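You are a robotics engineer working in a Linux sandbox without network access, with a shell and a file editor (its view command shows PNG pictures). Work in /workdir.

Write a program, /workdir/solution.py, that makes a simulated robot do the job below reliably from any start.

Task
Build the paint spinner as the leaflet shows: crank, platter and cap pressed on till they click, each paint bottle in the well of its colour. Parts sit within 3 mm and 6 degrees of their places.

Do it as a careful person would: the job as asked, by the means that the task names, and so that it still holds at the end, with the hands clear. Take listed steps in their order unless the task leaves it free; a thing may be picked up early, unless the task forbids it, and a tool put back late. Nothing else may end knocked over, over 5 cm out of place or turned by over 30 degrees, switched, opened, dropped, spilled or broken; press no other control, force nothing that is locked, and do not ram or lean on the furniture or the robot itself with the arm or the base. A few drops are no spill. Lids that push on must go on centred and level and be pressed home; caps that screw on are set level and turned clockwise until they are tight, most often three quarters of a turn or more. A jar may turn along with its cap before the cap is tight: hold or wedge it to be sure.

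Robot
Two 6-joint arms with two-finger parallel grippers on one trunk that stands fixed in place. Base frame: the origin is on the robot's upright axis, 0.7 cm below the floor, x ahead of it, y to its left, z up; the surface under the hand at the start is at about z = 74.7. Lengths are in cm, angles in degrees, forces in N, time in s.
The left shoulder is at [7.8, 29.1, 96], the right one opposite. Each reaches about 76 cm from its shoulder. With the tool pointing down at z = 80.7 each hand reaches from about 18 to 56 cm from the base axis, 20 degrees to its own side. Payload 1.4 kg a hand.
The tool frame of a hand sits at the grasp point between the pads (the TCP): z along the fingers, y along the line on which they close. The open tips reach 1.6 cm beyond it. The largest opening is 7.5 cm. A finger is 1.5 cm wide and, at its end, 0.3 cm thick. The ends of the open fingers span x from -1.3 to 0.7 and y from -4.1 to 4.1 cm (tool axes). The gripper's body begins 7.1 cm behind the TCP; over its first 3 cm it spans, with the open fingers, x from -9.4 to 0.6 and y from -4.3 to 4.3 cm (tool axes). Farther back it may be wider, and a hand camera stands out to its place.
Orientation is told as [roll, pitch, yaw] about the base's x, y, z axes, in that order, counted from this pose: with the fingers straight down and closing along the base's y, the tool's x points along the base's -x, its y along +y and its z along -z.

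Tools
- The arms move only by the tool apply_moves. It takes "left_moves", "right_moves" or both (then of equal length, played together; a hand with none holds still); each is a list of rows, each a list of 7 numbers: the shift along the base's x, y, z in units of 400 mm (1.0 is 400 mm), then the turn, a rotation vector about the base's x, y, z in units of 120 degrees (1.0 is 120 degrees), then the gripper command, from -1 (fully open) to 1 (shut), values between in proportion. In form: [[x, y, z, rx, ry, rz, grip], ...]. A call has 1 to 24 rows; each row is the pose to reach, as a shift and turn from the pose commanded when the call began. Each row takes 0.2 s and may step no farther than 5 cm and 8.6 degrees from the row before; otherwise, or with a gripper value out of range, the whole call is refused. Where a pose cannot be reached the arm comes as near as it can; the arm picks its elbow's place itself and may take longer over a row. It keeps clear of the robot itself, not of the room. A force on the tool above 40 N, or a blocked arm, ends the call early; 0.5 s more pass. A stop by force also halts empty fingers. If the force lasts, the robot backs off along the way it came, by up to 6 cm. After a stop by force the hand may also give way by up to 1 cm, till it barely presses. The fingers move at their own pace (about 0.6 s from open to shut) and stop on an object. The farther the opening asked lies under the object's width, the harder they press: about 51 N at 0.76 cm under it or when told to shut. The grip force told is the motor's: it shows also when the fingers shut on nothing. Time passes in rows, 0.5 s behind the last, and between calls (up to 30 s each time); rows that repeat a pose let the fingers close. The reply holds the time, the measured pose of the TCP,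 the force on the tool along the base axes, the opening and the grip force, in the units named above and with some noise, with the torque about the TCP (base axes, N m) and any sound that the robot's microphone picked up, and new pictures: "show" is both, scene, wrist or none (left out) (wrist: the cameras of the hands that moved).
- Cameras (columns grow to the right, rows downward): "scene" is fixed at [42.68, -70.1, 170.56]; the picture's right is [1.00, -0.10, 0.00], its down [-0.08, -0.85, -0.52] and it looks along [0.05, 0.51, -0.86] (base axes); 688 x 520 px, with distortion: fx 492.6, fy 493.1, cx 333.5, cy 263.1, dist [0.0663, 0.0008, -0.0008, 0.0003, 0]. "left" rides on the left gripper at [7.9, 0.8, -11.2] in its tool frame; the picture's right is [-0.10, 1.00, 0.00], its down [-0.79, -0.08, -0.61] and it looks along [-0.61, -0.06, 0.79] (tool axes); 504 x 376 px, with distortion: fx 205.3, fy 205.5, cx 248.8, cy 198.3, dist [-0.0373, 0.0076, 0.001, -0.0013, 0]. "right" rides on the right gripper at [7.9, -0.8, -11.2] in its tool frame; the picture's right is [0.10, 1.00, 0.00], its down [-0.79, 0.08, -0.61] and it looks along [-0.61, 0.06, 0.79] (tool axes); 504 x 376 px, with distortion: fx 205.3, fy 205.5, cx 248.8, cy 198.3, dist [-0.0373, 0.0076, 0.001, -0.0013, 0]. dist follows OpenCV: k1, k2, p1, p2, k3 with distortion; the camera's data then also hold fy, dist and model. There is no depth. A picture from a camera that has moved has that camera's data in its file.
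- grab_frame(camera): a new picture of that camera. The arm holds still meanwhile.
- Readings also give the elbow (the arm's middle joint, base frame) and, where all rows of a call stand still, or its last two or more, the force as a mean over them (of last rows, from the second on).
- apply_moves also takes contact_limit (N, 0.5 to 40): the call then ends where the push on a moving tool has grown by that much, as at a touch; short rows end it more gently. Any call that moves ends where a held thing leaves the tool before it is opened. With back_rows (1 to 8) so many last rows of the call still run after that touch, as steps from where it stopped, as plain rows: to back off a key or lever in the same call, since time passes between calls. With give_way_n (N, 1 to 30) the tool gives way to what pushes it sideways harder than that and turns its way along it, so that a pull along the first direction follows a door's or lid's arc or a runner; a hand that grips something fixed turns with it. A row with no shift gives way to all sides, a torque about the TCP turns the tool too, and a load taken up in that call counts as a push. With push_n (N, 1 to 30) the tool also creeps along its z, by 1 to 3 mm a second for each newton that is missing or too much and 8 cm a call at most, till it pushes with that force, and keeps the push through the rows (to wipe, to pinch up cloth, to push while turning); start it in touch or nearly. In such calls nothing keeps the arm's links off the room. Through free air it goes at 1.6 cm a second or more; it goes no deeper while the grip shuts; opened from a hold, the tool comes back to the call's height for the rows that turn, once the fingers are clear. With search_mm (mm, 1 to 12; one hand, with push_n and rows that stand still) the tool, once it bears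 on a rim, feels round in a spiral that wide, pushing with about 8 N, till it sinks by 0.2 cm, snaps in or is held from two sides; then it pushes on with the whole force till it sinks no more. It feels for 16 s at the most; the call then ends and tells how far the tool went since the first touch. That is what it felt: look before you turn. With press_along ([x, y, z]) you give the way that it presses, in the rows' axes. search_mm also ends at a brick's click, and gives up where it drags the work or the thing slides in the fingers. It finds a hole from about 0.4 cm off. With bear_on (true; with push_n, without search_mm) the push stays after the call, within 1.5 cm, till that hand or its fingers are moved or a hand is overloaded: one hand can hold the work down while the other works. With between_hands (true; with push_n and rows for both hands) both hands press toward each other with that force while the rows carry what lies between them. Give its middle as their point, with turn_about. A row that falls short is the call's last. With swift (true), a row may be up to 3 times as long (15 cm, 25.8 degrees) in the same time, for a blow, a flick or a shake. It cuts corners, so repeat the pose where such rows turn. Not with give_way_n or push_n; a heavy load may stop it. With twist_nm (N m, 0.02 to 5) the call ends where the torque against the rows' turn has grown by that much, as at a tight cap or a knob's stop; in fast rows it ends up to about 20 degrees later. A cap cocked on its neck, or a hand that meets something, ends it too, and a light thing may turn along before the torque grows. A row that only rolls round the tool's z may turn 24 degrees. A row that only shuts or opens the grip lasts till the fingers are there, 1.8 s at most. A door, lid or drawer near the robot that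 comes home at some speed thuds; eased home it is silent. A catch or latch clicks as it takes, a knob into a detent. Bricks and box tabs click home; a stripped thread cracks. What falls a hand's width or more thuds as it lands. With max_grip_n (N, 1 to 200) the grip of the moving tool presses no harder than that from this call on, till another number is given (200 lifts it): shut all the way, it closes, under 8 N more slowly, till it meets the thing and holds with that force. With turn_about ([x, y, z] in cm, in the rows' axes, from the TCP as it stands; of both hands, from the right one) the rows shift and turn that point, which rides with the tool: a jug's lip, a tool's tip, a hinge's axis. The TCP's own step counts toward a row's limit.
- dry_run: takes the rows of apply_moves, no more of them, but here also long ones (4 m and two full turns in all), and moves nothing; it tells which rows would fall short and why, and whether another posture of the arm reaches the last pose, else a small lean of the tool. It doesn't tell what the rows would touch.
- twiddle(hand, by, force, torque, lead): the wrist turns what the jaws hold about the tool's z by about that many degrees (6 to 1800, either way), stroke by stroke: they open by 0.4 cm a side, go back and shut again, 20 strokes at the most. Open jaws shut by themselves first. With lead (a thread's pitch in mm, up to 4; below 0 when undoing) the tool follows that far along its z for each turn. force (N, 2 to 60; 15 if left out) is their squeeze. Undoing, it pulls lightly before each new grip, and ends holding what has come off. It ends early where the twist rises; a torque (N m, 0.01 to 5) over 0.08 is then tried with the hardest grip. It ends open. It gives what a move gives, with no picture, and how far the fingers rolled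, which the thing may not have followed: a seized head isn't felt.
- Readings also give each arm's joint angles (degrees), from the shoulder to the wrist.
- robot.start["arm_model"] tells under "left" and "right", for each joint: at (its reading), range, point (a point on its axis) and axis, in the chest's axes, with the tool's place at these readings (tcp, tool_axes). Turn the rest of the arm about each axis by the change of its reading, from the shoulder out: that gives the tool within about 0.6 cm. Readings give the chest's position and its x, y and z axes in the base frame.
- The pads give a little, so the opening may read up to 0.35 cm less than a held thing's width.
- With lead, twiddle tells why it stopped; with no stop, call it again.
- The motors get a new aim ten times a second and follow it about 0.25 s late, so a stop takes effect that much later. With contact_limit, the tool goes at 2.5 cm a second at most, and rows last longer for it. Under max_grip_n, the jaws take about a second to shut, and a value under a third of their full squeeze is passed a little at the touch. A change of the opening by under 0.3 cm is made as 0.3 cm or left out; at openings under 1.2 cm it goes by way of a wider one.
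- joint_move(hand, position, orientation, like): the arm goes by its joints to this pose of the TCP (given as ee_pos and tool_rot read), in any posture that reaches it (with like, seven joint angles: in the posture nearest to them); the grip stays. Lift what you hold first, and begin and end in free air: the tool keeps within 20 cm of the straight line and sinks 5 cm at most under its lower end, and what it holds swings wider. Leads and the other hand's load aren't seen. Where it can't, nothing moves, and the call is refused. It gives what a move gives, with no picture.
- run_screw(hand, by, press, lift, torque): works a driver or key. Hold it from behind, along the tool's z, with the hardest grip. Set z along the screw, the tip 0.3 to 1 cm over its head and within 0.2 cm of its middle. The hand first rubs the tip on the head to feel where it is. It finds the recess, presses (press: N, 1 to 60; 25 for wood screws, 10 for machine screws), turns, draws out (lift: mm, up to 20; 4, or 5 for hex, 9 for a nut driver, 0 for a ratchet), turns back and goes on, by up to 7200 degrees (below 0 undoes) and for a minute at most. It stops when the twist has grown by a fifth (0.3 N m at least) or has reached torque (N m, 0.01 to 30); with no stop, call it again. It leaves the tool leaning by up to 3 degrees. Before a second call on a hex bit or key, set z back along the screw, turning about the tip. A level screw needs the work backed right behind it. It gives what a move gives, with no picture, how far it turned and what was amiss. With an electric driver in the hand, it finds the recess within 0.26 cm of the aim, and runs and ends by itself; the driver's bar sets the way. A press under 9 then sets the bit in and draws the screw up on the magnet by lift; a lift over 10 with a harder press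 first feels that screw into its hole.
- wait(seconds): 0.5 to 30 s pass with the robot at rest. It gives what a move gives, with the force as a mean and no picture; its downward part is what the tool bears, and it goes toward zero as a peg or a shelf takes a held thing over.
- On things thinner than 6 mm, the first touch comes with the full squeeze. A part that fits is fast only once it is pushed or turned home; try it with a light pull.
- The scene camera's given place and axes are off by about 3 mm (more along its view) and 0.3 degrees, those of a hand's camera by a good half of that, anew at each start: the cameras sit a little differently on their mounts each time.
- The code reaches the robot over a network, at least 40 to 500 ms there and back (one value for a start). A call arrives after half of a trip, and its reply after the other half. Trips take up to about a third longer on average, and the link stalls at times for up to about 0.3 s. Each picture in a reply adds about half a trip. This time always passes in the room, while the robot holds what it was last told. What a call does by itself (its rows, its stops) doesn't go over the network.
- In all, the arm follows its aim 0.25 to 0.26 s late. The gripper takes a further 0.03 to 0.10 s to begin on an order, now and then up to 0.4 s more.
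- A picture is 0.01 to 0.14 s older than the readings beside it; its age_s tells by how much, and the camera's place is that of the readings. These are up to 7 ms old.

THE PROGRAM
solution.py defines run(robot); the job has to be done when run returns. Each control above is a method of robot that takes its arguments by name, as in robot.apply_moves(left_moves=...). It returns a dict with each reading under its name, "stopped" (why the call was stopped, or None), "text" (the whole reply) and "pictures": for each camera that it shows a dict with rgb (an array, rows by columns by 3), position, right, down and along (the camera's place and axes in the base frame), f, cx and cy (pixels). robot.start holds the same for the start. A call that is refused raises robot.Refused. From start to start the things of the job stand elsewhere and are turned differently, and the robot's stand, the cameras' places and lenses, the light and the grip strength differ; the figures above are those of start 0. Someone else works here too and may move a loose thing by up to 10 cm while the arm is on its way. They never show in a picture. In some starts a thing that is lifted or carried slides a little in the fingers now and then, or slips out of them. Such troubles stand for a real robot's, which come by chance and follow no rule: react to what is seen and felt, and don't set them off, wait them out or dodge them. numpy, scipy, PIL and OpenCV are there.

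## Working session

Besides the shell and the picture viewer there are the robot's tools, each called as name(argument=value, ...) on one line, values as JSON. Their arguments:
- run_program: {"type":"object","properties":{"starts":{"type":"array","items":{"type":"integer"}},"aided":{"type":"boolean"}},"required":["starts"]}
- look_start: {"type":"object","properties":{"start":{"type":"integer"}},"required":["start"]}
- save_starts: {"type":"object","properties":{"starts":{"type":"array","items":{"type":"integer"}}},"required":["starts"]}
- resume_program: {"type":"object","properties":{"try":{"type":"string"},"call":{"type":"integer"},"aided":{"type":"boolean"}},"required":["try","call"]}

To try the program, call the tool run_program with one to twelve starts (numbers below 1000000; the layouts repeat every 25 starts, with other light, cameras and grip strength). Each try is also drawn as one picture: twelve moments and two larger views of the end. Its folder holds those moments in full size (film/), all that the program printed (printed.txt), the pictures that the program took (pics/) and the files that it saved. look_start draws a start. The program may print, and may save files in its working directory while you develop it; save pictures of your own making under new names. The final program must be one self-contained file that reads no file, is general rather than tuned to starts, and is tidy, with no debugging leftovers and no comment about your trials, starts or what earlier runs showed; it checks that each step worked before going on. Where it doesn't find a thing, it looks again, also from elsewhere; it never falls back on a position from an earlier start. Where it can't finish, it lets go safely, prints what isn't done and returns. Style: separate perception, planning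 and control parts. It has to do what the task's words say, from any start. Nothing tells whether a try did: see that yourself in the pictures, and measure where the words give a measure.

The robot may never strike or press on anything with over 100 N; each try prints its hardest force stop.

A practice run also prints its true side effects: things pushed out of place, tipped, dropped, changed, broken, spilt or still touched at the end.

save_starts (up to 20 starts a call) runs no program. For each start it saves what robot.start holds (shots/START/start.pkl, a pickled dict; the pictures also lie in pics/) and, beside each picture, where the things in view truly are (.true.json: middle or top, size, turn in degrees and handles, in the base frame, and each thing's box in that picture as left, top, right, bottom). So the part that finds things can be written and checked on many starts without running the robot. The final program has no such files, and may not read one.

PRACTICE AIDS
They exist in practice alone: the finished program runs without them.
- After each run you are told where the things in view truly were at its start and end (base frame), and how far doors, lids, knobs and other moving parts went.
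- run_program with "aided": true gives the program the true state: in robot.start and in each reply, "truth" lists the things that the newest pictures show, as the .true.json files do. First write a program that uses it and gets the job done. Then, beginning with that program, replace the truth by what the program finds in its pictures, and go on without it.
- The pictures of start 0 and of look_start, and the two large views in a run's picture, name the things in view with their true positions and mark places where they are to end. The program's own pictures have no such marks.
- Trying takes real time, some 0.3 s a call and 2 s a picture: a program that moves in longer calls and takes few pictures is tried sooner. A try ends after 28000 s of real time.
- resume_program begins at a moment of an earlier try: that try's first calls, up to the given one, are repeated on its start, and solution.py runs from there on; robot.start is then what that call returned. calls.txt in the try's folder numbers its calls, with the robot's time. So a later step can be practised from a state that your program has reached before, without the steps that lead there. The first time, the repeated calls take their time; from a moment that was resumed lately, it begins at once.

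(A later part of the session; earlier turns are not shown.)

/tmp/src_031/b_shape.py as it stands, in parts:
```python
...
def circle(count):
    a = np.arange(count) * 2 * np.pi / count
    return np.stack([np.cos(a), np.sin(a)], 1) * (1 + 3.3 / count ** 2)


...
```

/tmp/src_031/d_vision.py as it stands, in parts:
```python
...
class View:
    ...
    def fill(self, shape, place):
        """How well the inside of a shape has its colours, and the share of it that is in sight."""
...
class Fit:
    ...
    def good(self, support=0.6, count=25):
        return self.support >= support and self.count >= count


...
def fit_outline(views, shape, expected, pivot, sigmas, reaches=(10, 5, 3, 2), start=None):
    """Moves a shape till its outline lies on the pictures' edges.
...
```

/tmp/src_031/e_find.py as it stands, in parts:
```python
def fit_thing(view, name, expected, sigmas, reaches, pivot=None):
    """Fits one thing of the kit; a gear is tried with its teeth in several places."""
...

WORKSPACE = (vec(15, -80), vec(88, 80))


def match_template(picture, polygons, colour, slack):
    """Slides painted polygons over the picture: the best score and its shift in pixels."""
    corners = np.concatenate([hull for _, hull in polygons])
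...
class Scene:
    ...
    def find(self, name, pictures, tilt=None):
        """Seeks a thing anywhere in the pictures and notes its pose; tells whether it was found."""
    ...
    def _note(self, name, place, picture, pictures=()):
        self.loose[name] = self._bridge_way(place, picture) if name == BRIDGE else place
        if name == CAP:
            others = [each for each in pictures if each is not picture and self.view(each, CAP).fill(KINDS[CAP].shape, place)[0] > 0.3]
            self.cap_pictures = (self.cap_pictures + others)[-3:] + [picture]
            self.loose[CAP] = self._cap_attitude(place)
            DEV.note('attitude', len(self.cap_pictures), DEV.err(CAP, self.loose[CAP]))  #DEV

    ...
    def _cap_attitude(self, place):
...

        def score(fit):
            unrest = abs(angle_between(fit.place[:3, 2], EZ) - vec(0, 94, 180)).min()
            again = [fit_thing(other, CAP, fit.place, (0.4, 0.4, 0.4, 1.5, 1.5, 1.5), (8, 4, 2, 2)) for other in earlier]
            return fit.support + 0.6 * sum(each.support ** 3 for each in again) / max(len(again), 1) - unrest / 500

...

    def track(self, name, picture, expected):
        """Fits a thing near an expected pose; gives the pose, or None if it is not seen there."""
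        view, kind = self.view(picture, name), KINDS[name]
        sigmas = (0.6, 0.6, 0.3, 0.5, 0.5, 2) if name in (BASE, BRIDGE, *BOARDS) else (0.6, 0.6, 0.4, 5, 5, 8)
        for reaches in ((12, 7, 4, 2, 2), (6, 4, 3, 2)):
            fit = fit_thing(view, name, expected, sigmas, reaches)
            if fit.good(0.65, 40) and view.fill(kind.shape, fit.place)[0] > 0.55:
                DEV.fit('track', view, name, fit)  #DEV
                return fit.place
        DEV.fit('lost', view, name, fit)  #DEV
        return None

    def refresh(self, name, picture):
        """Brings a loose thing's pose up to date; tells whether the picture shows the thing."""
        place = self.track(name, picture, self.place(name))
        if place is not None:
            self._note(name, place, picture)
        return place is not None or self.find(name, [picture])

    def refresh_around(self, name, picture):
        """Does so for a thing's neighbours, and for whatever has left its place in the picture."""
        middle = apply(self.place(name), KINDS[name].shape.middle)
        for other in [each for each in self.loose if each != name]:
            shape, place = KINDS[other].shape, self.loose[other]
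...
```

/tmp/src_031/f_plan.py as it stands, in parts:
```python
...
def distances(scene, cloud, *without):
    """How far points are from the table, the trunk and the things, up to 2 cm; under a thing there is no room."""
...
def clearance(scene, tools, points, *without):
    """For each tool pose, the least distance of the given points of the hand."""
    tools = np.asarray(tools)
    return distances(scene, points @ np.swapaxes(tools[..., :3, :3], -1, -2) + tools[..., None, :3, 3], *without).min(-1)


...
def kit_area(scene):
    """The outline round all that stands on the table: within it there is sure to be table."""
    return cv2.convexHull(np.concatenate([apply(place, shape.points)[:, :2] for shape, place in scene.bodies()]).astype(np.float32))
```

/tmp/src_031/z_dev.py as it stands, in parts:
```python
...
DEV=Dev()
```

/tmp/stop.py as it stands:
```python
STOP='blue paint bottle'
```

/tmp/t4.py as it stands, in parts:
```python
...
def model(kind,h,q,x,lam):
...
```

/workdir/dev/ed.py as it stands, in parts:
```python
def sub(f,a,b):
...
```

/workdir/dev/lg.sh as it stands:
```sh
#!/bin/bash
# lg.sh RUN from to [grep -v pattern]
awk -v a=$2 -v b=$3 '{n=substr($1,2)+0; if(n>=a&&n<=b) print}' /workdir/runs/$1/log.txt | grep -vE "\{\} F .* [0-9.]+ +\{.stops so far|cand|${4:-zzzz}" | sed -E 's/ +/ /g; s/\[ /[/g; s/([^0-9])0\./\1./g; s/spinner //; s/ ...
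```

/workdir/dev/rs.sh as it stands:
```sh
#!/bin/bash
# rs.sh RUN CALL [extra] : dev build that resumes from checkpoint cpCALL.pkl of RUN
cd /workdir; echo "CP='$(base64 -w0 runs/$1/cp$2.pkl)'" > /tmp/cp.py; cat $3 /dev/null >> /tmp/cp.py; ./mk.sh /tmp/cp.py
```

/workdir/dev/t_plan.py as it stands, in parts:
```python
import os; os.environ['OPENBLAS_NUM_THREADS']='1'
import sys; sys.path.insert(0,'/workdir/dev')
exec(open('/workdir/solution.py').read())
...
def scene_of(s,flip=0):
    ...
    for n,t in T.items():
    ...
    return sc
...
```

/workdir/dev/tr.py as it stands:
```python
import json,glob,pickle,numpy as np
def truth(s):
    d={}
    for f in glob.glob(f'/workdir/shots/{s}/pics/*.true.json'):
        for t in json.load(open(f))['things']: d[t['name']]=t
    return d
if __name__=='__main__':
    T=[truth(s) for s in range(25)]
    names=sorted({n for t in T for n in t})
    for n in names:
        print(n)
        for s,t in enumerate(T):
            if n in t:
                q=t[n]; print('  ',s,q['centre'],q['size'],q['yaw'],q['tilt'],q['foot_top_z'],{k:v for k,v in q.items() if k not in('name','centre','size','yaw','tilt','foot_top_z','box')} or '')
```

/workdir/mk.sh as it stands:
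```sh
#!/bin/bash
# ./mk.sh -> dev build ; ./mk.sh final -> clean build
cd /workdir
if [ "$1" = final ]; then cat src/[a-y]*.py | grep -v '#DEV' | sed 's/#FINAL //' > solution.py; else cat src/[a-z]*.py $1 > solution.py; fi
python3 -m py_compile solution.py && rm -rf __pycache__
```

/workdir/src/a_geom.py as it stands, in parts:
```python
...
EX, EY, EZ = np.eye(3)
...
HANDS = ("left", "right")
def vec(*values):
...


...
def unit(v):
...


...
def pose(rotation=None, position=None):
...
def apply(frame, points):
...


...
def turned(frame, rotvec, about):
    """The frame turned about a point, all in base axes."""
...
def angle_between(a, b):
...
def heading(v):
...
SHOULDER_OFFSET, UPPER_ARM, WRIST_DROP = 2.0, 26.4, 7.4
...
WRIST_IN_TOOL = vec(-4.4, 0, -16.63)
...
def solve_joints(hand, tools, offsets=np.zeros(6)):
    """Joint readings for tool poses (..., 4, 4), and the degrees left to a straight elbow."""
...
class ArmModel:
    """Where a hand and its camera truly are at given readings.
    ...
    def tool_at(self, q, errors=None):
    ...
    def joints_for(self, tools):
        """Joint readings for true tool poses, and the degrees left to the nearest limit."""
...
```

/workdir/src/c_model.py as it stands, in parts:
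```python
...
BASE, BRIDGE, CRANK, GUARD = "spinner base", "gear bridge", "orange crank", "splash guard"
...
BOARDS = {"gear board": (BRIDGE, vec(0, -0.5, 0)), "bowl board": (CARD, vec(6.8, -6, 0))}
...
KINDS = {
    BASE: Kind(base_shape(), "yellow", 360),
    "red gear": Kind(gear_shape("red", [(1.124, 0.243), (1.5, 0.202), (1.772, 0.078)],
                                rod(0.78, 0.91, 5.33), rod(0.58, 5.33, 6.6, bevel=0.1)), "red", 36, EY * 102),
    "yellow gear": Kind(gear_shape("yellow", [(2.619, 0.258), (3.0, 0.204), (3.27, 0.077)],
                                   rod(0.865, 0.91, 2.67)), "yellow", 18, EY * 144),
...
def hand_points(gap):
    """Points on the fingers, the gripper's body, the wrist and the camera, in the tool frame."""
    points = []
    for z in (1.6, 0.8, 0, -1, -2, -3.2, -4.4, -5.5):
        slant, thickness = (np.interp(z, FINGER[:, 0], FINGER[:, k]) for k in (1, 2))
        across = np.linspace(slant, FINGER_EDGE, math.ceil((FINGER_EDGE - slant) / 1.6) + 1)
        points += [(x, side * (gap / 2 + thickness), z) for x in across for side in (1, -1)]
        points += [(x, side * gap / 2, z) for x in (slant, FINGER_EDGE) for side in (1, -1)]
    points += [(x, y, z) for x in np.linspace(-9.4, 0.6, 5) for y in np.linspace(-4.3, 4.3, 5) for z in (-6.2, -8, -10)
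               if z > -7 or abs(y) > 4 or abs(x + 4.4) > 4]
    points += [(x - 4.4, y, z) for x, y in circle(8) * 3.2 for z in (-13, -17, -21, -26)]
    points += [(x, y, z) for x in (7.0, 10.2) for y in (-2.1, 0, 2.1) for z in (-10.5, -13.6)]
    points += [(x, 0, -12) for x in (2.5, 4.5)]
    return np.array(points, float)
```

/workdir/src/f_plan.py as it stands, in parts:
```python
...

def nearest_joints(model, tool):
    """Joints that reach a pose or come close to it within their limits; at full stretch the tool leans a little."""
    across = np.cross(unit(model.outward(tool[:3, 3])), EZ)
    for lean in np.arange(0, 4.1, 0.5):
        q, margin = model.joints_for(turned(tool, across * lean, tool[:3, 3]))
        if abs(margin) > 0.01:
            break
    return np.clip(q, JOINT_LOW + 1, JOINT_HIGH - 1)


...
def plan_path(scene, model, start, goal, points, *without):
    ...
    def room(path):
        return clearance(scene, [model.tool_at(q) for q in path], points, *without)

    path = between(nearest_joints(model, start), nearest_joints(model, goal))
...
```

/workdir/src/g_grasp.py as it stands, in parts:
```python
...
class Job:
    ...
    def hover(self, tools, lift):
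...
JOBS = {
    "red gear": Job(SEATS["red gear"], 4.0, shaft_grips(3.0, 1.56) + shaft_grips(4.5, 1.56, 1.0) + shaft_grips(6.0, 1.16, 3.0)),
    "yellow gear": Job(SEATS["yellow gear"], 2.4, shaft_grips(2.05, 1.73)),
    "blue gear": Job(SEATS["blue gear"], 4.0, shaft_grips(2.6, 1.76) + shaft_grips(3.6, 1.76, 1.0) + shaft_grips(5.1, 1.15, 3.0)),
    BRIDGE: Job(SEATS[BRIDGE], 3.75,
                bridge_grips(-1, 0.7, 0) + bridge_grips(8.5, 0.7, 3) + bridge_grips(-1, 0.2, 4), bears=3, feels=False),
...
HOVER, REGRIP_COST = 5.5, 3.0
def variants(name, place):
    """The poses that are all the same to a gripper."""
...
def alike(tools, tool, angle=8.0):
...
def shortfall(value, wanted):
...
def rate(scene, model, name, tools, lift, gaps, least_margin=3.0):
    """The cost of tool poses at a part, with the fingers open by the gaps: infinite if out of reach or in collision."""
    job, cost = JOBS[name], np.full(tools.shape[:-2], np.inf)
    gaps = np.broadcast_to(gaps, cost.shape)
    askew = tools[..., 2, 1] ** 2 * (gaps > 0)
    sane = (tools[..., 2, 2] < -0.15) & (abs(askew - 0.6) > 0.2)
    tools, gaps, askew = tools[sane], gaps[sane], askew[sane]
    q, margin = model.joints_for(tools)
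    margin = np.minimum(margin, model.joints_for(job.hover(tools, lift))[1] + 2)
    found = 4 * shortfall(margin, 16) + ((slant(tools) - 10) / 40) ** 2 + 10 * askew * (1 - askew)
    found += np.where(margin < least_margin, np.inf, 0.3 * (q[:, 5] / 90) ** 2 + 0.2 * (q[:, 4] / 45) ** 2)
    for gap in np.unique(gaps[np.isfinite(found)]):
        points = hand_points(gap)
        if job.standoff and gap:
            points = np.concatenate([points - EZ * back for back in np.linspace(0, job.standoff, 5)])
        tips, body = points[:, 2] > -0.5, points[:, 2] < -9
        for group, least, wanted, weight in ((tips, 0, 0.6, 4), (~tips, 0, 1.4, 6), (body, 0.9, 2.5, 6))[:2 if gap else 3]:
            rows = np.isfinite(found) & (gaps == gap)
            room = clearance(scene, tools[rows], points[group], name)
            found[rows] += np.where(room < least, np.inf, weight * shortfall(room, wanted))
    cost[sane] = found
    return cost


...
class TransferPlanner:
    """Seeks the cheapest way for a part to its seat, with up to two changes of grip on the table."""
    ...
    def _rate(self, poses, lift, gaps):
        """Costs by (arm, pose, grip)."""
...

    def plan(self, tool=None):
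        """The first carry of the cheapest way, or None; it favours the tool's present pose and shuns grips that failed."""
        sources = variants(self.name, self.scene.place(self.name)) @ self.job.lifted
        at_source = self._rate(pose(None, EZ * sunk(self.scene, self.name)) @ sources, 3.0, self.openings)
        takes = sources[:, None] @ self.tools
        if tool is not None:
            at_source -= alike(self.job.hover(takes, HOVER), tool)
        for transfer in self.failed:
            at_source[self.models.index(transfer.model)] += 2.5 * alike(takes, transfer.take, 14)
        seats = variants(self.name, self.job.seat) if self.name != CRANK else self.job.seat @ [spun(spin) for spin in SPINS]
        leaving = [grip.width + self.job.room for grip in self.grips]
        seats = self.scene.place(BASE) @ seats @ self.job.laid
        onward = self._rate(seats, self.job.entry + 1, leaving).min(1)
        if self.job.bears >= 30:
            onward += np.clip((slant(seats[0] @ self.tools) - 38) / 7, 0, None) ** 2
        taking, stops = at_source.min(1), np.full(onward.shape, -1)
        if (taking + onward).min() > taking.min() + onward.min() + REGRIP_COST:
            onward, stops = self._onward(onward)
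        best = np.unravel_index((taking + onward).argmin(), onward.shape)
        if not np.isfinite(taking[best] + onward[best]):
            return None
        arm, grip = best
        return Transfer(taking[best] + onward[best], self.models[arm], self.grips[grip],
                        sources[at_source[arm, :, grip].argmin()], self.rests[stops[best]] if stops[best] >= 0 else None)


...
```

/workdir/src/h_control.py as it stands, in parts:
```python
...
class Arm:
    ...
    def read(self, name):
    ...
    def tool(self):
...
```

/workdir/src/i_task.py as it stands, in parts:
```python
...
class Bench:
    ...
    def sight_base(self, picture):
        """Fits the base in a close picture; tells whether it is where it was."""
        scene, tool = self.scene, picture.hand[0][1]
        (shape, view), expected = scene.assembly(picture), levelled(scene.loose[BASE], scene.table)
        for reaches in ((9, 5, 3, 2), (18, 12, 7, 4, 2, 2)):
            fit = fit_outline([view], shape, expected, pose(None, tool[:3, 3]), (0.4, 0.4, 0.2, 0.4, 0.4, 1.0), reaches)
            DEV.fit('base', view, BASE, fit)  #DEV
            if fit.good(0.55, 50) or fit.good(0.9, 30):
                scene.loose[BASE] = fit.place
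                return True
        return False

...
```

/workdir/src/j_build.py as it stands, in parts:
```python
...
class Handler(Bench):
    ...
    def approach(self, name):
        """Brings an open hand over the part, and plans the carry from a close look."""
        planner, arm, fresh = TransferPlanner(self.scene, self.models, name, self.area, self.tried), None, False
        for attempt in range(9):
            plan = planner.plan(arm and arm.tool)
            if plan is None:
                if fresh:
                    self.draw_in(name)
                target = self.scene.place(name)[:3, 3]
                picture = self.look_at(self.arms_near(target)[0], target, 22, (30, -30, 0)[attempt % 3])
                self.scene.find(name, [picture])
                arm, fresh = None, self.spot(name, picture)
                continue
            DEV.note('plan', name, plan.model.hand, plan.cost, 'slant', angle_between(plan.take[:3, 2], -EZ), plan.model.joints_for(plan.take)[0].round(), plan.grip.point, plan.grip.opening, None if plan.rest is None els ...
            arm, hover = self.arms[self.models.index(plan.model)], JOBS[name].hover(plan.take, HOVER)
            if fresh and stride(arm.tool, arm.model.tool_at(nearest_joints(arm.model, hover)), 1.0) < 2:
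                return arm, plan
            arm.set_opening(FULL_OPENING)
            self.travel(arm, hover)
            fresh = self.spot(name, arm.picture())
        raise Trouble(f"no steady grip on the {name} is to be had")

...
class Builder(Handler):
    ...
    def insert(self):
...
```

```bash
cd /workdir && cat > /tmp/e1.py <<'EOF'
import sys; sys.path.insert(0,'/workdir/dev')
from ed import *
# wrist motors
sub('c_model.py','''    points += [(x, 0, -12) for x in (2.5, 4.5)]
    return np.array(points, float)
''','''    points += [(x, 0, -12) for x in (2.5, 4.5)]
    return np.array(points, float)


# The wrist's motors, from its centre: ahead in the arm's plane, across that plane, and toward the forearm.
WRIST_MOTORS = np.array([(x, y, z) for y, z in circle(8) * 3.2 for x in (5, 7.6, 10.3)]
                        + [(x, y, z + WRIST_DROP) for x, z in circle(8) * 3.4 for y in (-4.5, 4.5)])


def wrist_points(hand, tools):
    """Points on the wrist's motors, which do not turn with the hand, for tool poses (n, 4, 4)."""
    q = np.radians(solve_joints(hand, tools)[0])
    turn, lean = q[:, :1], q[:, 1:4].sum(1, keepdims=True)
    outward = EX * np.cos(turn) + EY * np.sin(turn)
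    axes = [EZ * np.sin(lean) - outward * np.cos(lean), np.cross(EZ, outward), -EZ * np.cos(lean) - outward * np.sin(lean)]
    return WRIST_MOTORS @ np.stack(axes, 1) + (tools[:, :3, 3] + tools[:, :3, :3] @ WRIST_IN_TOOL)[:, None]
''')
sub('f_plan.py','''def nearest_joints(model, tool):''','''def wrist_clearance(scene, model, tools, *without):
    return distances(scene, wrist_points(model.hand, tools), *without).min(-1)


def nearest_joints(model, tool):''')
sub('f_plan.py','''        return clearance(scene, [model.tool_at(q) for q in path], points, *without)
''','''        tools = np.array([model.tool_at(q) for q in path])
        return np.minimum(clearance(scene, tools, points, *without), wrist_clearance(scene, model, tools, *without))
''')
sub('g_grasp.py','''    cost[sane] = found
''','''    rows = np.isfinite(found)
    room = wrist_clearance(scene, model, tools[rows], name)
    found[rows] += np.where(room < 0.3, np.inf, 8 * shortfall(room, 2.0))
    cost[sane] = found
''')
# wide passes
sub('e_find.py','''    def track(self, name, picture, expected):
        """Fits a thing near an expected pose; gives the pose, or None if it is not seen there."""
        view, kind = self.view(picture, name), KINDS[name]
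        sigmas = (0.6, 0.6, 0.3, 0.5, 0.5, 2) if name in (BASE, BRIDGE, *BOARDS) else (0.6, 0.6, 0.4, 5, 5, 8)
        for reaches in ((12, 7, 4, 2, 2), (6, 4, 3, 2)):
            fit = fit_thing(view, name, expected, sigmas, reaches)
            if fit.good(0.65, 40) and view.fill(kind.shape, fit.place)[0] > 0.55:
''','''    def track(self, name, picture, expected, searches=NEAR_SEARCHES):
        """Fits a thing near an expected pose; gives the pose, or None if it is not seen there."""
        view, kind = self.view(picture, name), KINDS[name]
        turns = (0.5, 0.5, 2) if name in (BASE, BRIDGE, *BOARDS) else (5, 5, 8)
        for shifts, reaches in searches:
            fit = fit_thing(view, name, expected, (*shifts, *turns), reaches)
            if fit.good(0.65, 40) and view.fill(kind.shape, fit.place)[0] > 0.55:
''')
sub('e_find.py','''WORKSPACE = (vec(15, -80), vec(88, 80))
''','''WORKSPACE = (vec(15, -80), vec(88, 80))
# Searches round an expected pose: how unsure its place is, and how many pixels away edges are sought, round by round.
NEAR_SEARCHES = (((0.6, 0.6, 0.35), (12, 7, 4, 2, 2)), ((0.6, 0.6, 0.35), (6, 4, 3, 2)))
WIDE_SEARCH = ((1.5, 1.5, 1.5), (28, 18, 10, 5, 3, 2))
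''')
sub('e_find.py','''        place = self.track(name, picture, self.place(name))
        if place is not None:
            self._note(name, place, picture)
        return place is not None or self.find(name, [picture])
''','''        place = self.track(name, picture, self.place(name))
        if place is None and self.find(name, [picture]):
            return True
        if place is None:
            place = self.track(name, picture, self.place(name), [WIDE_SEARCH])
        if place is not None:
            self._note(name, place, picture)
        return place is not None
''')
sub('i_task.py','''        for reaches in ((9, 5, 3, 2), (18, 12, 7, 4, 2, 2)):
            fit = fit_outline([view], shape, expected, pose(None, tool[:3, 3]), (0.4, 0.4, 0.2, 0.4, 0.4, 1.0), reaches)
            DEV.fit('base', view, BASE, fit)  #DEV
            if fit.good(0.55, 50) or fit.good(0.9, 30):
''','''        for slack, support, reaches in ((1, 0.55, (9, 5, 3, 2)), (1, 0.55, (18, 12, 7, 4, 2, 2)), (3, 0.7, (30, 20, 12, 7, 4, 2, 2))):
            fit = fit_outline([view], shape, expected, pose(None, tool[:3, 3]), vec(0.4, 0.4, 0.2, 0.4, 0.4, 1.0) * slack, reaches)
            DEV.fit('base', view, BASE, fit)  #DEV
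            if fit.good(support, 50) or fit.good(0.9, 30):
''')
# hysteresis
sub('g_grasp.py','''    def plan(self, tool=None):''','''    def plan(self, tool=None, favour=1.0):''')
sub('g_grasp.py','''at_source -= alike(self.job.hover(takes, HOVER), tool)''','''at_source -= favour * alike(self.job.hover(takes, HOVER), tool)''')
sub('j_build.py','''planner.plan(arm and arm.tool)''','''planner.plan(arm and arm.tool, max(attempt - 1, 1))''')
sub('e_find.py','''        def score(fit):
            unrest = abs(angle_between(fit.place[:3, 2], EZ) - vec(0, 94, 180)).min()
''','''        def unrest(fit):
            return min(angle_between(fit.place[:3, 2], EZ) - vec(0, 94, 180), key=abs)

        def score(fit):
''')
sub('e_find.py''' - unrest / 500

        return max(sorted(fits, key=lambda fit: -fit.support)[:8], key=score).place
'''[:0] or 'e_find.py',''' - unrest / 500

        return max(sorted(fits, key=lambda fit: -fit.support)[:8], key=score).place
''',''' - abs(unrest(fit)) / 500

        best = max(sorted(fits, key=lambda fit: -fit.support)[:8], key=score)
        settling = unit(np.cross(best.place[:3, 2], EZ)) * unrest(best) * (abs(unrest(best)) < 10)
        return turned(best.place, 0.7 * settling, apply(best.place, kind.shape.middle))
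''')
EOF
python3 /tmp/e1.py && ./mk.sh && (python3 dev/t_plan.py > /tmp/plan_after.txt; diff <(cut -c1-146 /tmp/plan_before.txt) <(cut -c1-146 /tmp/plan_after.txt))
```

```text
  File "/tmp/e1.py", line 104
    ''')
    ^
SyntaxError: unterminated triple-quoted string literal (detected at line 104)
```

```bash
cd /workdir && python3 - <<'EOF'
s=open('/tmp/e1.py').read()
i=s.index("sub('e_find.py''' - unrest"); j=s.index("[:0] or ")+len("[:0] or ")
open('/tmp/e1.py','w').write(s[:i]+"sub("+s[j:])
EOF
python3 /tmp/e1.py && ./mk.sh && (python3 dev/t_plan.py > /tmp/plan_after.txt; diff <(cut -c1-146 /tmp/plan_before.txt) <(cut -c1-146 /tmp/plan_after.txt))
```

```text
2c2
<  1 r30 0.5     r25 0.4     r18 0.1     r25 1.0     r0v 5.3     l16 0.3     l35 0.8     r73 16.4    l10 0.0     r10 0.0     r10 0.0     r25 0.4    
---
>  1 r30 0.5     r25 0.4     r18 0.1     r25 1.0     r0v 5.3     l16 0.3     l35 0.8     l74 16.7    l10 0.0     r10 0.0     r10 0.0     r25 0.4    
4c4
<  3 l10 0.0     r30 0.6     r25 0.3     l35 2.9     r30 2.1     l16 0.3     l10 0.0     l73 11.8    l18 0.1     r30 0.5     r10 0.0     l0 0.3     
---
>  3 l10 0.0     r30 0.6     r25 0.3     l35 2.9     r30 2.1     l16 0.3     l10 0.0     r74 17.5    l18 0.1     r30 0.5     r10 0.0     l0 0.3     
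6c6
<  5 r18 0.1     r30 0.6     r25 0.3     r15 0.5     r42 6.1     l20 0.3     l18 0.1     r73 10.6    l18 0.2     r10 0.0     r50 2.4     r25 0.4    
---
>  5 r18 0.1     r30 0.6     r25 0.3     r15 0.5     r42 6.1     l20 0.3     l18 0.1     r73 10.7    l18 0.2     r10 0.0     r50 2.4     r25 0.4    
15,17c15,17
< 14 r35 0.9     r40 1.2     r30 0.5     r15 3.7     r30 4.4     l16 0.3     l18 0.1     r73 10.7    l18 0.1     r10 0.0     r25 0.4     r10v 6.0   
< 15 r37v 16.5   r25 0.6     r18 0.2     r30 1.1     r35 2.2     l20 0.3     l10 0.0     r73 10.5    l49 9.5     r10 0.0     r10 0.0     r45 2.8    
< 16 r30 0.5     r25 0.5     r40 1.2     r30 1.2     r30 3.6     l16 0.3     l10 0.0     l73 13.9    l10 0.2     r10 0.0     r10 0.0     r25 0.4    
---
> 14 r35 0.9     r40 1.2     r30 0.5     r15 3.7     r30 4.4     l16 0.3     l18 0.1     r73 12.1    l18 0.1     r10 0.0     r25 0.4     r10v 6.0   
> 15 r38 27.3    r25 0.6     r18 0.2     r30 1.1     r35 2.2     l20 0.3     l10 0.0     r73 11.0    l49 9.5     r10 0.0     r10 0.0     r45 2.8    
> 16 r30 0.5     r25 0.5     r40 1.2     r30 1.2     r30 3.6     l16 0.3     l10 0.0     NONE        l10 0.2     r10 0.0     r10 0.0     r25 0.4    
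19c19
< 18 l40 1.8     r40 2.0     r35 0.8     l25 0.6     r0v 5.3     l20 0.3     l10 0.0     r73 10.9    l10 0.0     l10 0.0     l10 0.1     r25 0.5    
---
> 18 l40 1.8     r40 2.0     r35 0.8     l25 0.6     r0v 5.3     l20 0.3     l10 0.0     r73 11.0    l10 0.0     l10 0.0     l10 0.1     r25 0.5    
```

```bash
cd /workdir && cat > dev/t_wrist.py <<'EOF'
import sys; sys.argv=sys.argv[:1]+sys.argv[1:]
src=open('/workdir/dev/t_plan.py').read().split("if __name__")[0]; exec(src)
M=[ArmModel(h,pose(None,[7.9,0,-11.2])) for h in HANDS]
name=eval(sys.argv[1])
for s in eval(sys.argv[2]):
    sc=scene_of(s,s%2); area=kit_area(sc)
    for n in JOBS:
        if n==name: break
        sc.loose.pop(n,0); sc.mounted[n]=JOBS[n].seat
    print('layout',s,'at',sc.place(name)[:3,3],'base',sc.place(BASE)[:3,3],heading(sc.place(BASE)[:3,0]),'table',sc.table)
    P=TransferPlanner(sc,M,name,area); job=JOBS[name]
    src_=variants(name,sc.place(name))@job.lifted; takes=src_[:,None]@P.tools
    keep=wrist_clearance
    globals()['wrist_clearance']=lambda sc,m,t,*w: np.full(len(t),2.0)
    C=P._rate(src_,3.0,P.openings)
    globals()['wrist_clearance']=keep
    rows=[]
    for a,i,g in zip(*np.nonzero(np.isfinite(C))):
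        t=takes[i,g]; rows.append((wrist_clearance(sc,M[a],t[None],name)[0],C[a,i,g],HANDS[a],g,M[a].joints_for(t)))
    rows.sort(key=lambda r:-r[0]+r[1]*.05)
    for r in rows[:6]: print(f'   room {r[0]:.1f} cost {r[1]:.1f}',r[2],r[3],r[4][0].round(),r[4][1].round())
    print('   n',len(rows))
EOF
python3 dev/t_wrist.py CARD "[1,3,14,15,16]"; python3 dev/t_wrist.py "'red gear'" "[15]"
```

```text
layout 1 at [40.3 26.9 77.4] base [46.9  1.9 74.4] -86.0 table 74.4
   room 2.0 cost 8.8 left 11 [ 29.  57.  97.  53. -72. -34.] 16.0
   room 2.0 cost 9.8 right 10 [ 56.  63. 101. -57.  -7. -86.] 31.0
   room 2.0 cost 10.2 left 10 [-41.  48. 116.  18.  74.   8.] 14.0
   room 0.1 cost 10.0 right 7 [ 64.  63.  99. -55.  -4.  89.] 6.0
   n 4
layout 3 at [29.8 33.2 77.4] base [45.4  9.3 74.4] -85.0 table 74.4
   room 2.0 cost 9.7 right 10 [ 56.  70.  80. -42.  30. -75.] 40.0
   room -0.8 cost 5.4 left 9 [ -44.   55.  120.   71.   45. -111.] 7.0
   room -0.9 cost 5.2 left 7 [ -43.   55.  119.   71.   46. -109.] 9.0
   room -0.8 cost 7.5 left 11 [ -44.   55.  121.   72.   45. -112.] 6.0
   room -1.2 cost 8.2 left 5 [ -42.   56.  118.   71.   48. -106.] 12.0
   n 5
layout 14 at [38.7 27.9 77.9] base [50.5  3.1 74.9] -84.0 table 74.9
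   room 2.0 cost 5.8 right 10 [ 58.  62. 101. -56.  -9. -87.] 24.0
   room 2.0 cost 6.1 left 10 [-42.  45. 121.  18.  74.  10.] 14.0
   room 2.0 cost 6.1 right 2 [ 57.  64.  98. -56.   4. -95.] 23.0
   room 2.0 cost 6.5 right 11 [ 58.  61. 101. -55.  21.  90.] 24.0
   room 2.0 cost 7.2 right 8 [ 59.  61. 101. -56.  -9. -90.] 21.0
   room 2.0 cost 7.5 left 8 [-42.  45. 122.  19.  73.   9.] 15.0
   n 24
layout 15 at [40.8 34.8 77.9] base [46.6  5.6 74.9] -93.0 table 74.9
   room 2.0 cost 5.1 left 9 [ 45.  42. 134. -20. -72.  22.] 16.0
   room 2.0 cost 5.7 left 11 [ 45.  42. 133. -22. -72.  22.] 16.0
   room 2.0 cost 5.8 left 7 [ 44.  47. 116.  22. -73.  -6.] 15.0
   room 2.0 cost 6.6 right 10 [ 56.  73.  72. -39.   5. -83.] 34.0
   room 2.0 cost 6.8 left 7 [ 45.  42. 135. -19. -72.  24.] 16.0
   room 2.0 cost 6.9 right 10 [ 64.  71.  76. -40. -22. -91.] 24.0
   n 32
layout 16 at [35.1 33.3 77.9] base [43.8  7.6 74.9] -85.0 table 74.9
   room 0.3 cost 11.5 left 11 [ 44.  58.  97.  70. -67. -54.] 18.0
   room -0.8 cost 7.3 left 6 [ 49.  56. 110.  75. -53. 114.] 4.0
   room -1.1 cost 10.0 left 4 [ 48.  57. 109.  75. -54. 112.] 6.0
   n 3
layout 15 at [ 27.58 -42.37  76.79] base [46.6  5.6 74.9] -93.0 table 74.9
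   room 2.0 cost 0.0 right 39 [-22.  37. 109.  45.  -4.  18.] 43.0
   room 2.0 cost 0.1 right 41 [-24.  29. 120.  32.  -1.  20.] 55.0
   room 2.0 cost 0.1 right 43 [-26.  22. 131.  20.   3.  22.] 44.0
   room 2.0 cost 0.2 right 37 [-21.  46.  98.  57.  -6.  16.] 31.0
   room 2.0 cost 1.2 right 41 [-18.  27. 124.  28. -10.  16.] 51.0
   room 2.0 cost 1.2 right 41 [-29.  32. 116.  38.   8.  23.] 50.0
   n 72
```

```bash
cd /workdir && python3 - <<'EOF'
import sys; sys.path.insert(0,'/workdir/dev')
from ed import *
sub('c_model.py','circle(8) * 3.2 for x in (5, 7.6, 10.3)','circle(8) * 3.0 for x in (4.6, 7.1, 9.6)')
sub('g_grasp.py','np.where(room < 0.3, np.inf, 8 * shortfall(room, 2.0))','np.where(room < -0.6, np.inf, 6 * shortfall(room, 2.0))')
EOF
./mk.sh && (python3 dev/t_plan.py > /tmp/plan_after.txt; diff <(cut -c1-146 /tmp/plan_before.txt) <(cut -c1-146 /tmp/plan_after.txt)); grep -n "def distance" -A16 src/b_shape.py
```

```text
2c2
<  1 r30 0.5     r25 0.4     r18 0.1     r25 1.0     r0v 5.3     l16 0.3     l35 0.8     r73 16.4    l10 0.0     r10 0.0     r10 0.0     r25 0.4    
---
>  1 r30 0.5     r25 0.4     r18 0.1     r25 1.0     r0v 5.3     l16 0.3     l35 0.8     l74 16.7    l10 0.0     r10 0.0     r10 0.0     r25 0.4    
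4c4
<  3 l10 0.0     r30 0.6     r25 0.3     l35 2.9     r30 2.1     l16 0.3     l10 0.0     l73 11.8    l18 0.1     r30 0.5     r10 0.0     l0 0.3     
---
>  3 l10 0.0     r30 0.6     r25 0.3     l35 2.9     r30 2.1     l16 0.3     l10 0.0     r74 17.5    l18 0.1     r30 0.5     r10 0.0     l0 0.3     
6c6
<  5 r18 0.1     r30 0.6     r25 0.3     r15 0.5     r42 6.1     l20 0.3     l18 0.1     r73 10.6    l18 0.2     r10 0.0     r50 2.4     r25 0.4    
---
>  5 r18 0.1     r30 0.6     r25 0.3     r15 0.5     r42 6.1     l20 0.3     l18 0.1     r73 10.7    l18 0.2     r10 0.0     r50 2.4     r25 0.4    
15,17c15,17
< 14 r35 0.9     r40 1.2     r30 0.5     r15 3.7     r30 4.4     l16 0.3     l18 0.1     r73 10.7    l18 0.1     r10 0.0     r25 0.4     r10v 6.0   
< 15 r37v 16.5   r25 0.6     r18 0.2     r30 1.1     r35 2.2     l20 0.3     l10 0.0     r73 10.5    l49 9.5     r10 0.0     r10 0.0     r45 2.8    
< 16 r30 0.5     r25 0.5     r40 1.2     r30 1.2     r30 3.6     l16 0.3     l10 0.0     l73 13.9    l10 0.2     r10 0.0     r10 0.0     r25 0.4    
---
> 14 r35 0.9     r40 1.2     r30 0.5     r15 3.7     r30 4.4     l16 0.3     l18 0.1     r73 11.8    l18 0.1     r10 0.0     r25 0.4     r10v 6.0   
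> 15 r37v 22.6   r25 0.6     r18 0.2     r30 1.1     r35 2.2     l20 0.3     l10 0.0     r73 10.9    l49 9.5     r10 0.0     r10 0.0     r45 2.8    
> 16 r30 0.5     r25 0.5     r40 1.2     r30 1.2     r30 3.6     l16 0.3     l10 0.0     l74 21.2    l10 0.2     r10 0.0     r10 0.0     r25 0.4    
19c19
< 18 l40 1.8     r40 2.0     r35 0.8     l25 0.6     r0v 5.3     l20 0.3     l10 0.0     r73 10.9    l10 0.0     l10 0.0     l10 0.1     r25 0.5    
---
> 18 l40 1.8     r40 2.0     r35 0.8     l25 0.6     r0v 5.3     l20 0.3     l10 0.0     r73 11.0    l10 0.0     l10 0.0     l10 0.1     r25 0.5    
86:    def distance(self, points):
87-        """Rough distance of points (..., 3) from the shape: each solid counts as a box and a tube."""
88-        least = np.full(points.shape[:-1], np.inf)
89-        for middle, half, inner, outer in self.hulls:
90-            x, y, z = np.moveaxis(abs(points - middle), -1, 0)
91-            radius = np.sqrt(x * x + y * y)
92-            aside = np.maximum(np.maximum(x - half[0], y - half[1]), np.maximum(radius - outer, inner - radius))
93-            above = z - half[2]
94-            least = np.minimum(least, np.where((aside > 0) & (above > 0), np.sqrt(aside ** 2 + above ** 2),
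95-                                               np.maximum(aside, above)))
96-        return least
97-
98-
99-class Posed:
100-    """A shape as it stands before a camera: casts rays and gives its outline."""
101-
102-    def __init__(self, shape, in_camera):
```

```bash
cd /workdir && echo "STOP=CAP" > /tmp/stop.py && dev/rs.sh 041_start64 340 /tmp/stop.py
```

```text
(no output)
```

resume_program(try="041_start64", call=340)

```text
start 64: the program ran to its end; ended at 717 s after 83 calls; force stops 0; side effects: none; picture: runs/043_start64/film.png
truly, at the start (base frame, cm): spinner base middle [50.5, 3.1, 76.2], turned -84.0 degrees; red gear middle [33.6, -37.4, 76.4], turned -34.0 degrees; yellow gear middle [67.5, -15.0, 74.5], turned -55.0 degrees; blue gear middle [64.7, -36.5, 76.8], turned -157.0 degrees; gear bridge middle [49.9, -28.2, 76.0], turned -84.0 degrees; splash guard middle [40.7, 45.5, 76.2], turned -101.0 degrees; round card middle [38.7, 27.9, 76.2], turned -80.0 degrees; red paint bottle middle [38.3, -46.7, 74.6], turned 5.0 degrees; yellow paint bottle middle [62.1, -24.1, 78.1], turned 143.0 degrees; blue paint bottle middle [36.3, -9.4, 77.3], turned -134.0 degrees; orange crank middle [33.4, -31.1, 74.1], turned -133.0 degrees; black platter middle [51.5, 30.2, 75.7], turned -80.0 degrees; purple cap middle [35.2, 4.1, 74.5], turned -12.0 degrees; bowl board middle [43.4, 35.6, 75.1], turned -80.0 degrees; gear board middle [50.4, -28.2, 74.2], turned -84.0 degrees
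truly, at the end (base frame, cm): spinner base middle [49.9, 2.7, 76.2], turned -82.0 degrees; blue gear middle [53.2, -2.3, 78.1], turned 21.0 degrees; gear bridge middle [52.5, 2.3, 79.0], turned -82.0 degrees; splash guard middle [51.5, 9.1, 81.0], turned -155.0 degrees; round card middle [51.6, 9.0, 82.3], turned -50.0 degrees; red paint bottle middle [38.3, -46.8, 74.6], turned 4.0 degrees; yellow paint bottle middle [62.2, -24.0, 78.1], turned 143.0 degrees; blue paint bottle middle [36.3, -9.4, 77.3], turned -134.0 degrees; orange crank middle [53.4, -3.6, 81.9], turned -81.0 degrees; black platter middle [51.6, 9.0, 82.4], turned -114.0 degrees; purple cap middle [35.2, 4.1, 74.5], turned -12.0 degrees; bowl board middle [43.4, 35.6, 75.1], turned -80.0 degrees
Stopped: dev stop.
Not done: purple cap, blue paint bottle, yellow paint bottle, red paint bottle.
```

```bash
cd /workdir && dev/lg.sh 043_start64 340 430 '  \. ' 170 | head -40; ./mk.sh
```

```text
[342] ===== round card
[342] plan round card right 11.65 slant 73.56 [62. 65. 101. -60. 10. 88.] [4.2 . .07] 5.45 None
[346] fit#155 lost round card .00 133 at [38.43 27.86 76.18] tilt 1.1
[346] fit#156 lost round card .00 133 at [38.43 27.86 76.18] tilt 1.1
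[350] fit#157 track round card 1.00 150 at [38.58 27.87 76.43] tilt .9
[350] plan round card right 11.82 slant 73.42 [61. 66. 100. -59. 8. 91.] [4.2 . .07] 5.45 None
[354] fit#158 lost round card .00 131 at [38.58 27.87 76.43] tilt .9
[354] fit#159 lost round card .00 131 at [38.58 27.87 76.43] tilt .9
[358] fit#160 track round card 1.00 150 at [38.6 27.95 76.46] tilt 1.0
[358] plan round card right 11.22 slant 73.44 [60. 64. 101. -58. 15. 87.] [4.2 . .07] 5.45 None
[362] fit#161 lost round card .00 138 at [38.6 27.95 76.46] tilt 1.0
[362] fit#162 lost round card .00 138 at [38.6 27.95 76.46] tilt 1.0
[366] fit#163 track round card 1.00 150 at [38.59 27.97 76.43] tilt 1.1
[366] plan round card right 10.45 slant 73.20 [61. 65. 100. -58. 11. 89.] [4.2 . .07] 5.45 None
[370] fit#164 lost round card .00 134 at [38.59 27.97 76.43] tilt 1.1
[370] fit#165 lost round card .00 134 at [38.59 27.97 76.43] tilt 1.1
[374] fit#166 track round card 1.00 150 at [38.56 27.95 76.4 ] tilt .9
[374] plan round card left 13.37 slant 73.45 [31. 61. 93. 62. -69. -47.] [4.2 . .07] 5.45 None
[377] fit#167 track round card .95 142 at [38.51 27.7 76.53] tilt .9
[377] plan round card left 9.41 slant 72.79 [30. 64. 88. 71. -66. -51.] [4.2 . .07] 5.45 None
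[389] fit#168 base base .90 61 at [49.76 2.59 76.5 ] tilt .2
[391] fit#169 base base .98 66 at [49.69 2.55 76.45] tilt .3
[392] hover [.1 -.01 1.43] 17.56
[395] fit#170 base base .96 74 at [49.73 2.6 76.47] tilt .2
[395] seen [.16 .14 -.29] 
[400] fit#171 base base .92 288 at [49.85 2.59 76.66] tilt .1
[400] fit#172 track round card 1.00 70 at [51.68 8.74 82.94] tilt 2.2
[400] ON BASE [.13 .08 .22] 2.08 -150.86 
[400] touch round card left 15.00 (array([-21.78, 48.12, 66.68, 49.72, .57, -1.07]), np.float64(29.874605196642165))
[403] fit#173 base base .95 278 at [49.93 2.8 76.55] tilt .1
[412] wipe [-.27 2.08 . ] [.14 1.13 -.01] [-2.24 -.59 .4 ]
[413] wipe [.49 -3.77 -. ] [.2 -1.05 .02] [1.63 -.15 -.11]
[414] wipe [-.49 3.77 . ] [.27 .95 -.06] [-1.88 -.73 .21]
[415] wipe [.49 -3.77 -. ] [.25 -.82 .04] [2.48 .35 -.18]
[416] wipe [-.49 3.77 . ] [.32 .9 -.02] [-1.77 -.46 .21]
[417] wipe [.49 -3.77 -. ] [.25 -.82 .07] [2.05 .32 -.07]
[418] wipe [-.13 .99 . ] [.31 -.53 .04] [1.44 .15 .22]
[422] fit#174 base base .92 288 at [49.85 2.54 76.71] tilt .1
[422] fit#175 track round card 1.00 65 at [51.53 8.76 82.94] tilt .8
[422] ON BASE [.05 -.06 .18] .89 -151.67 
```

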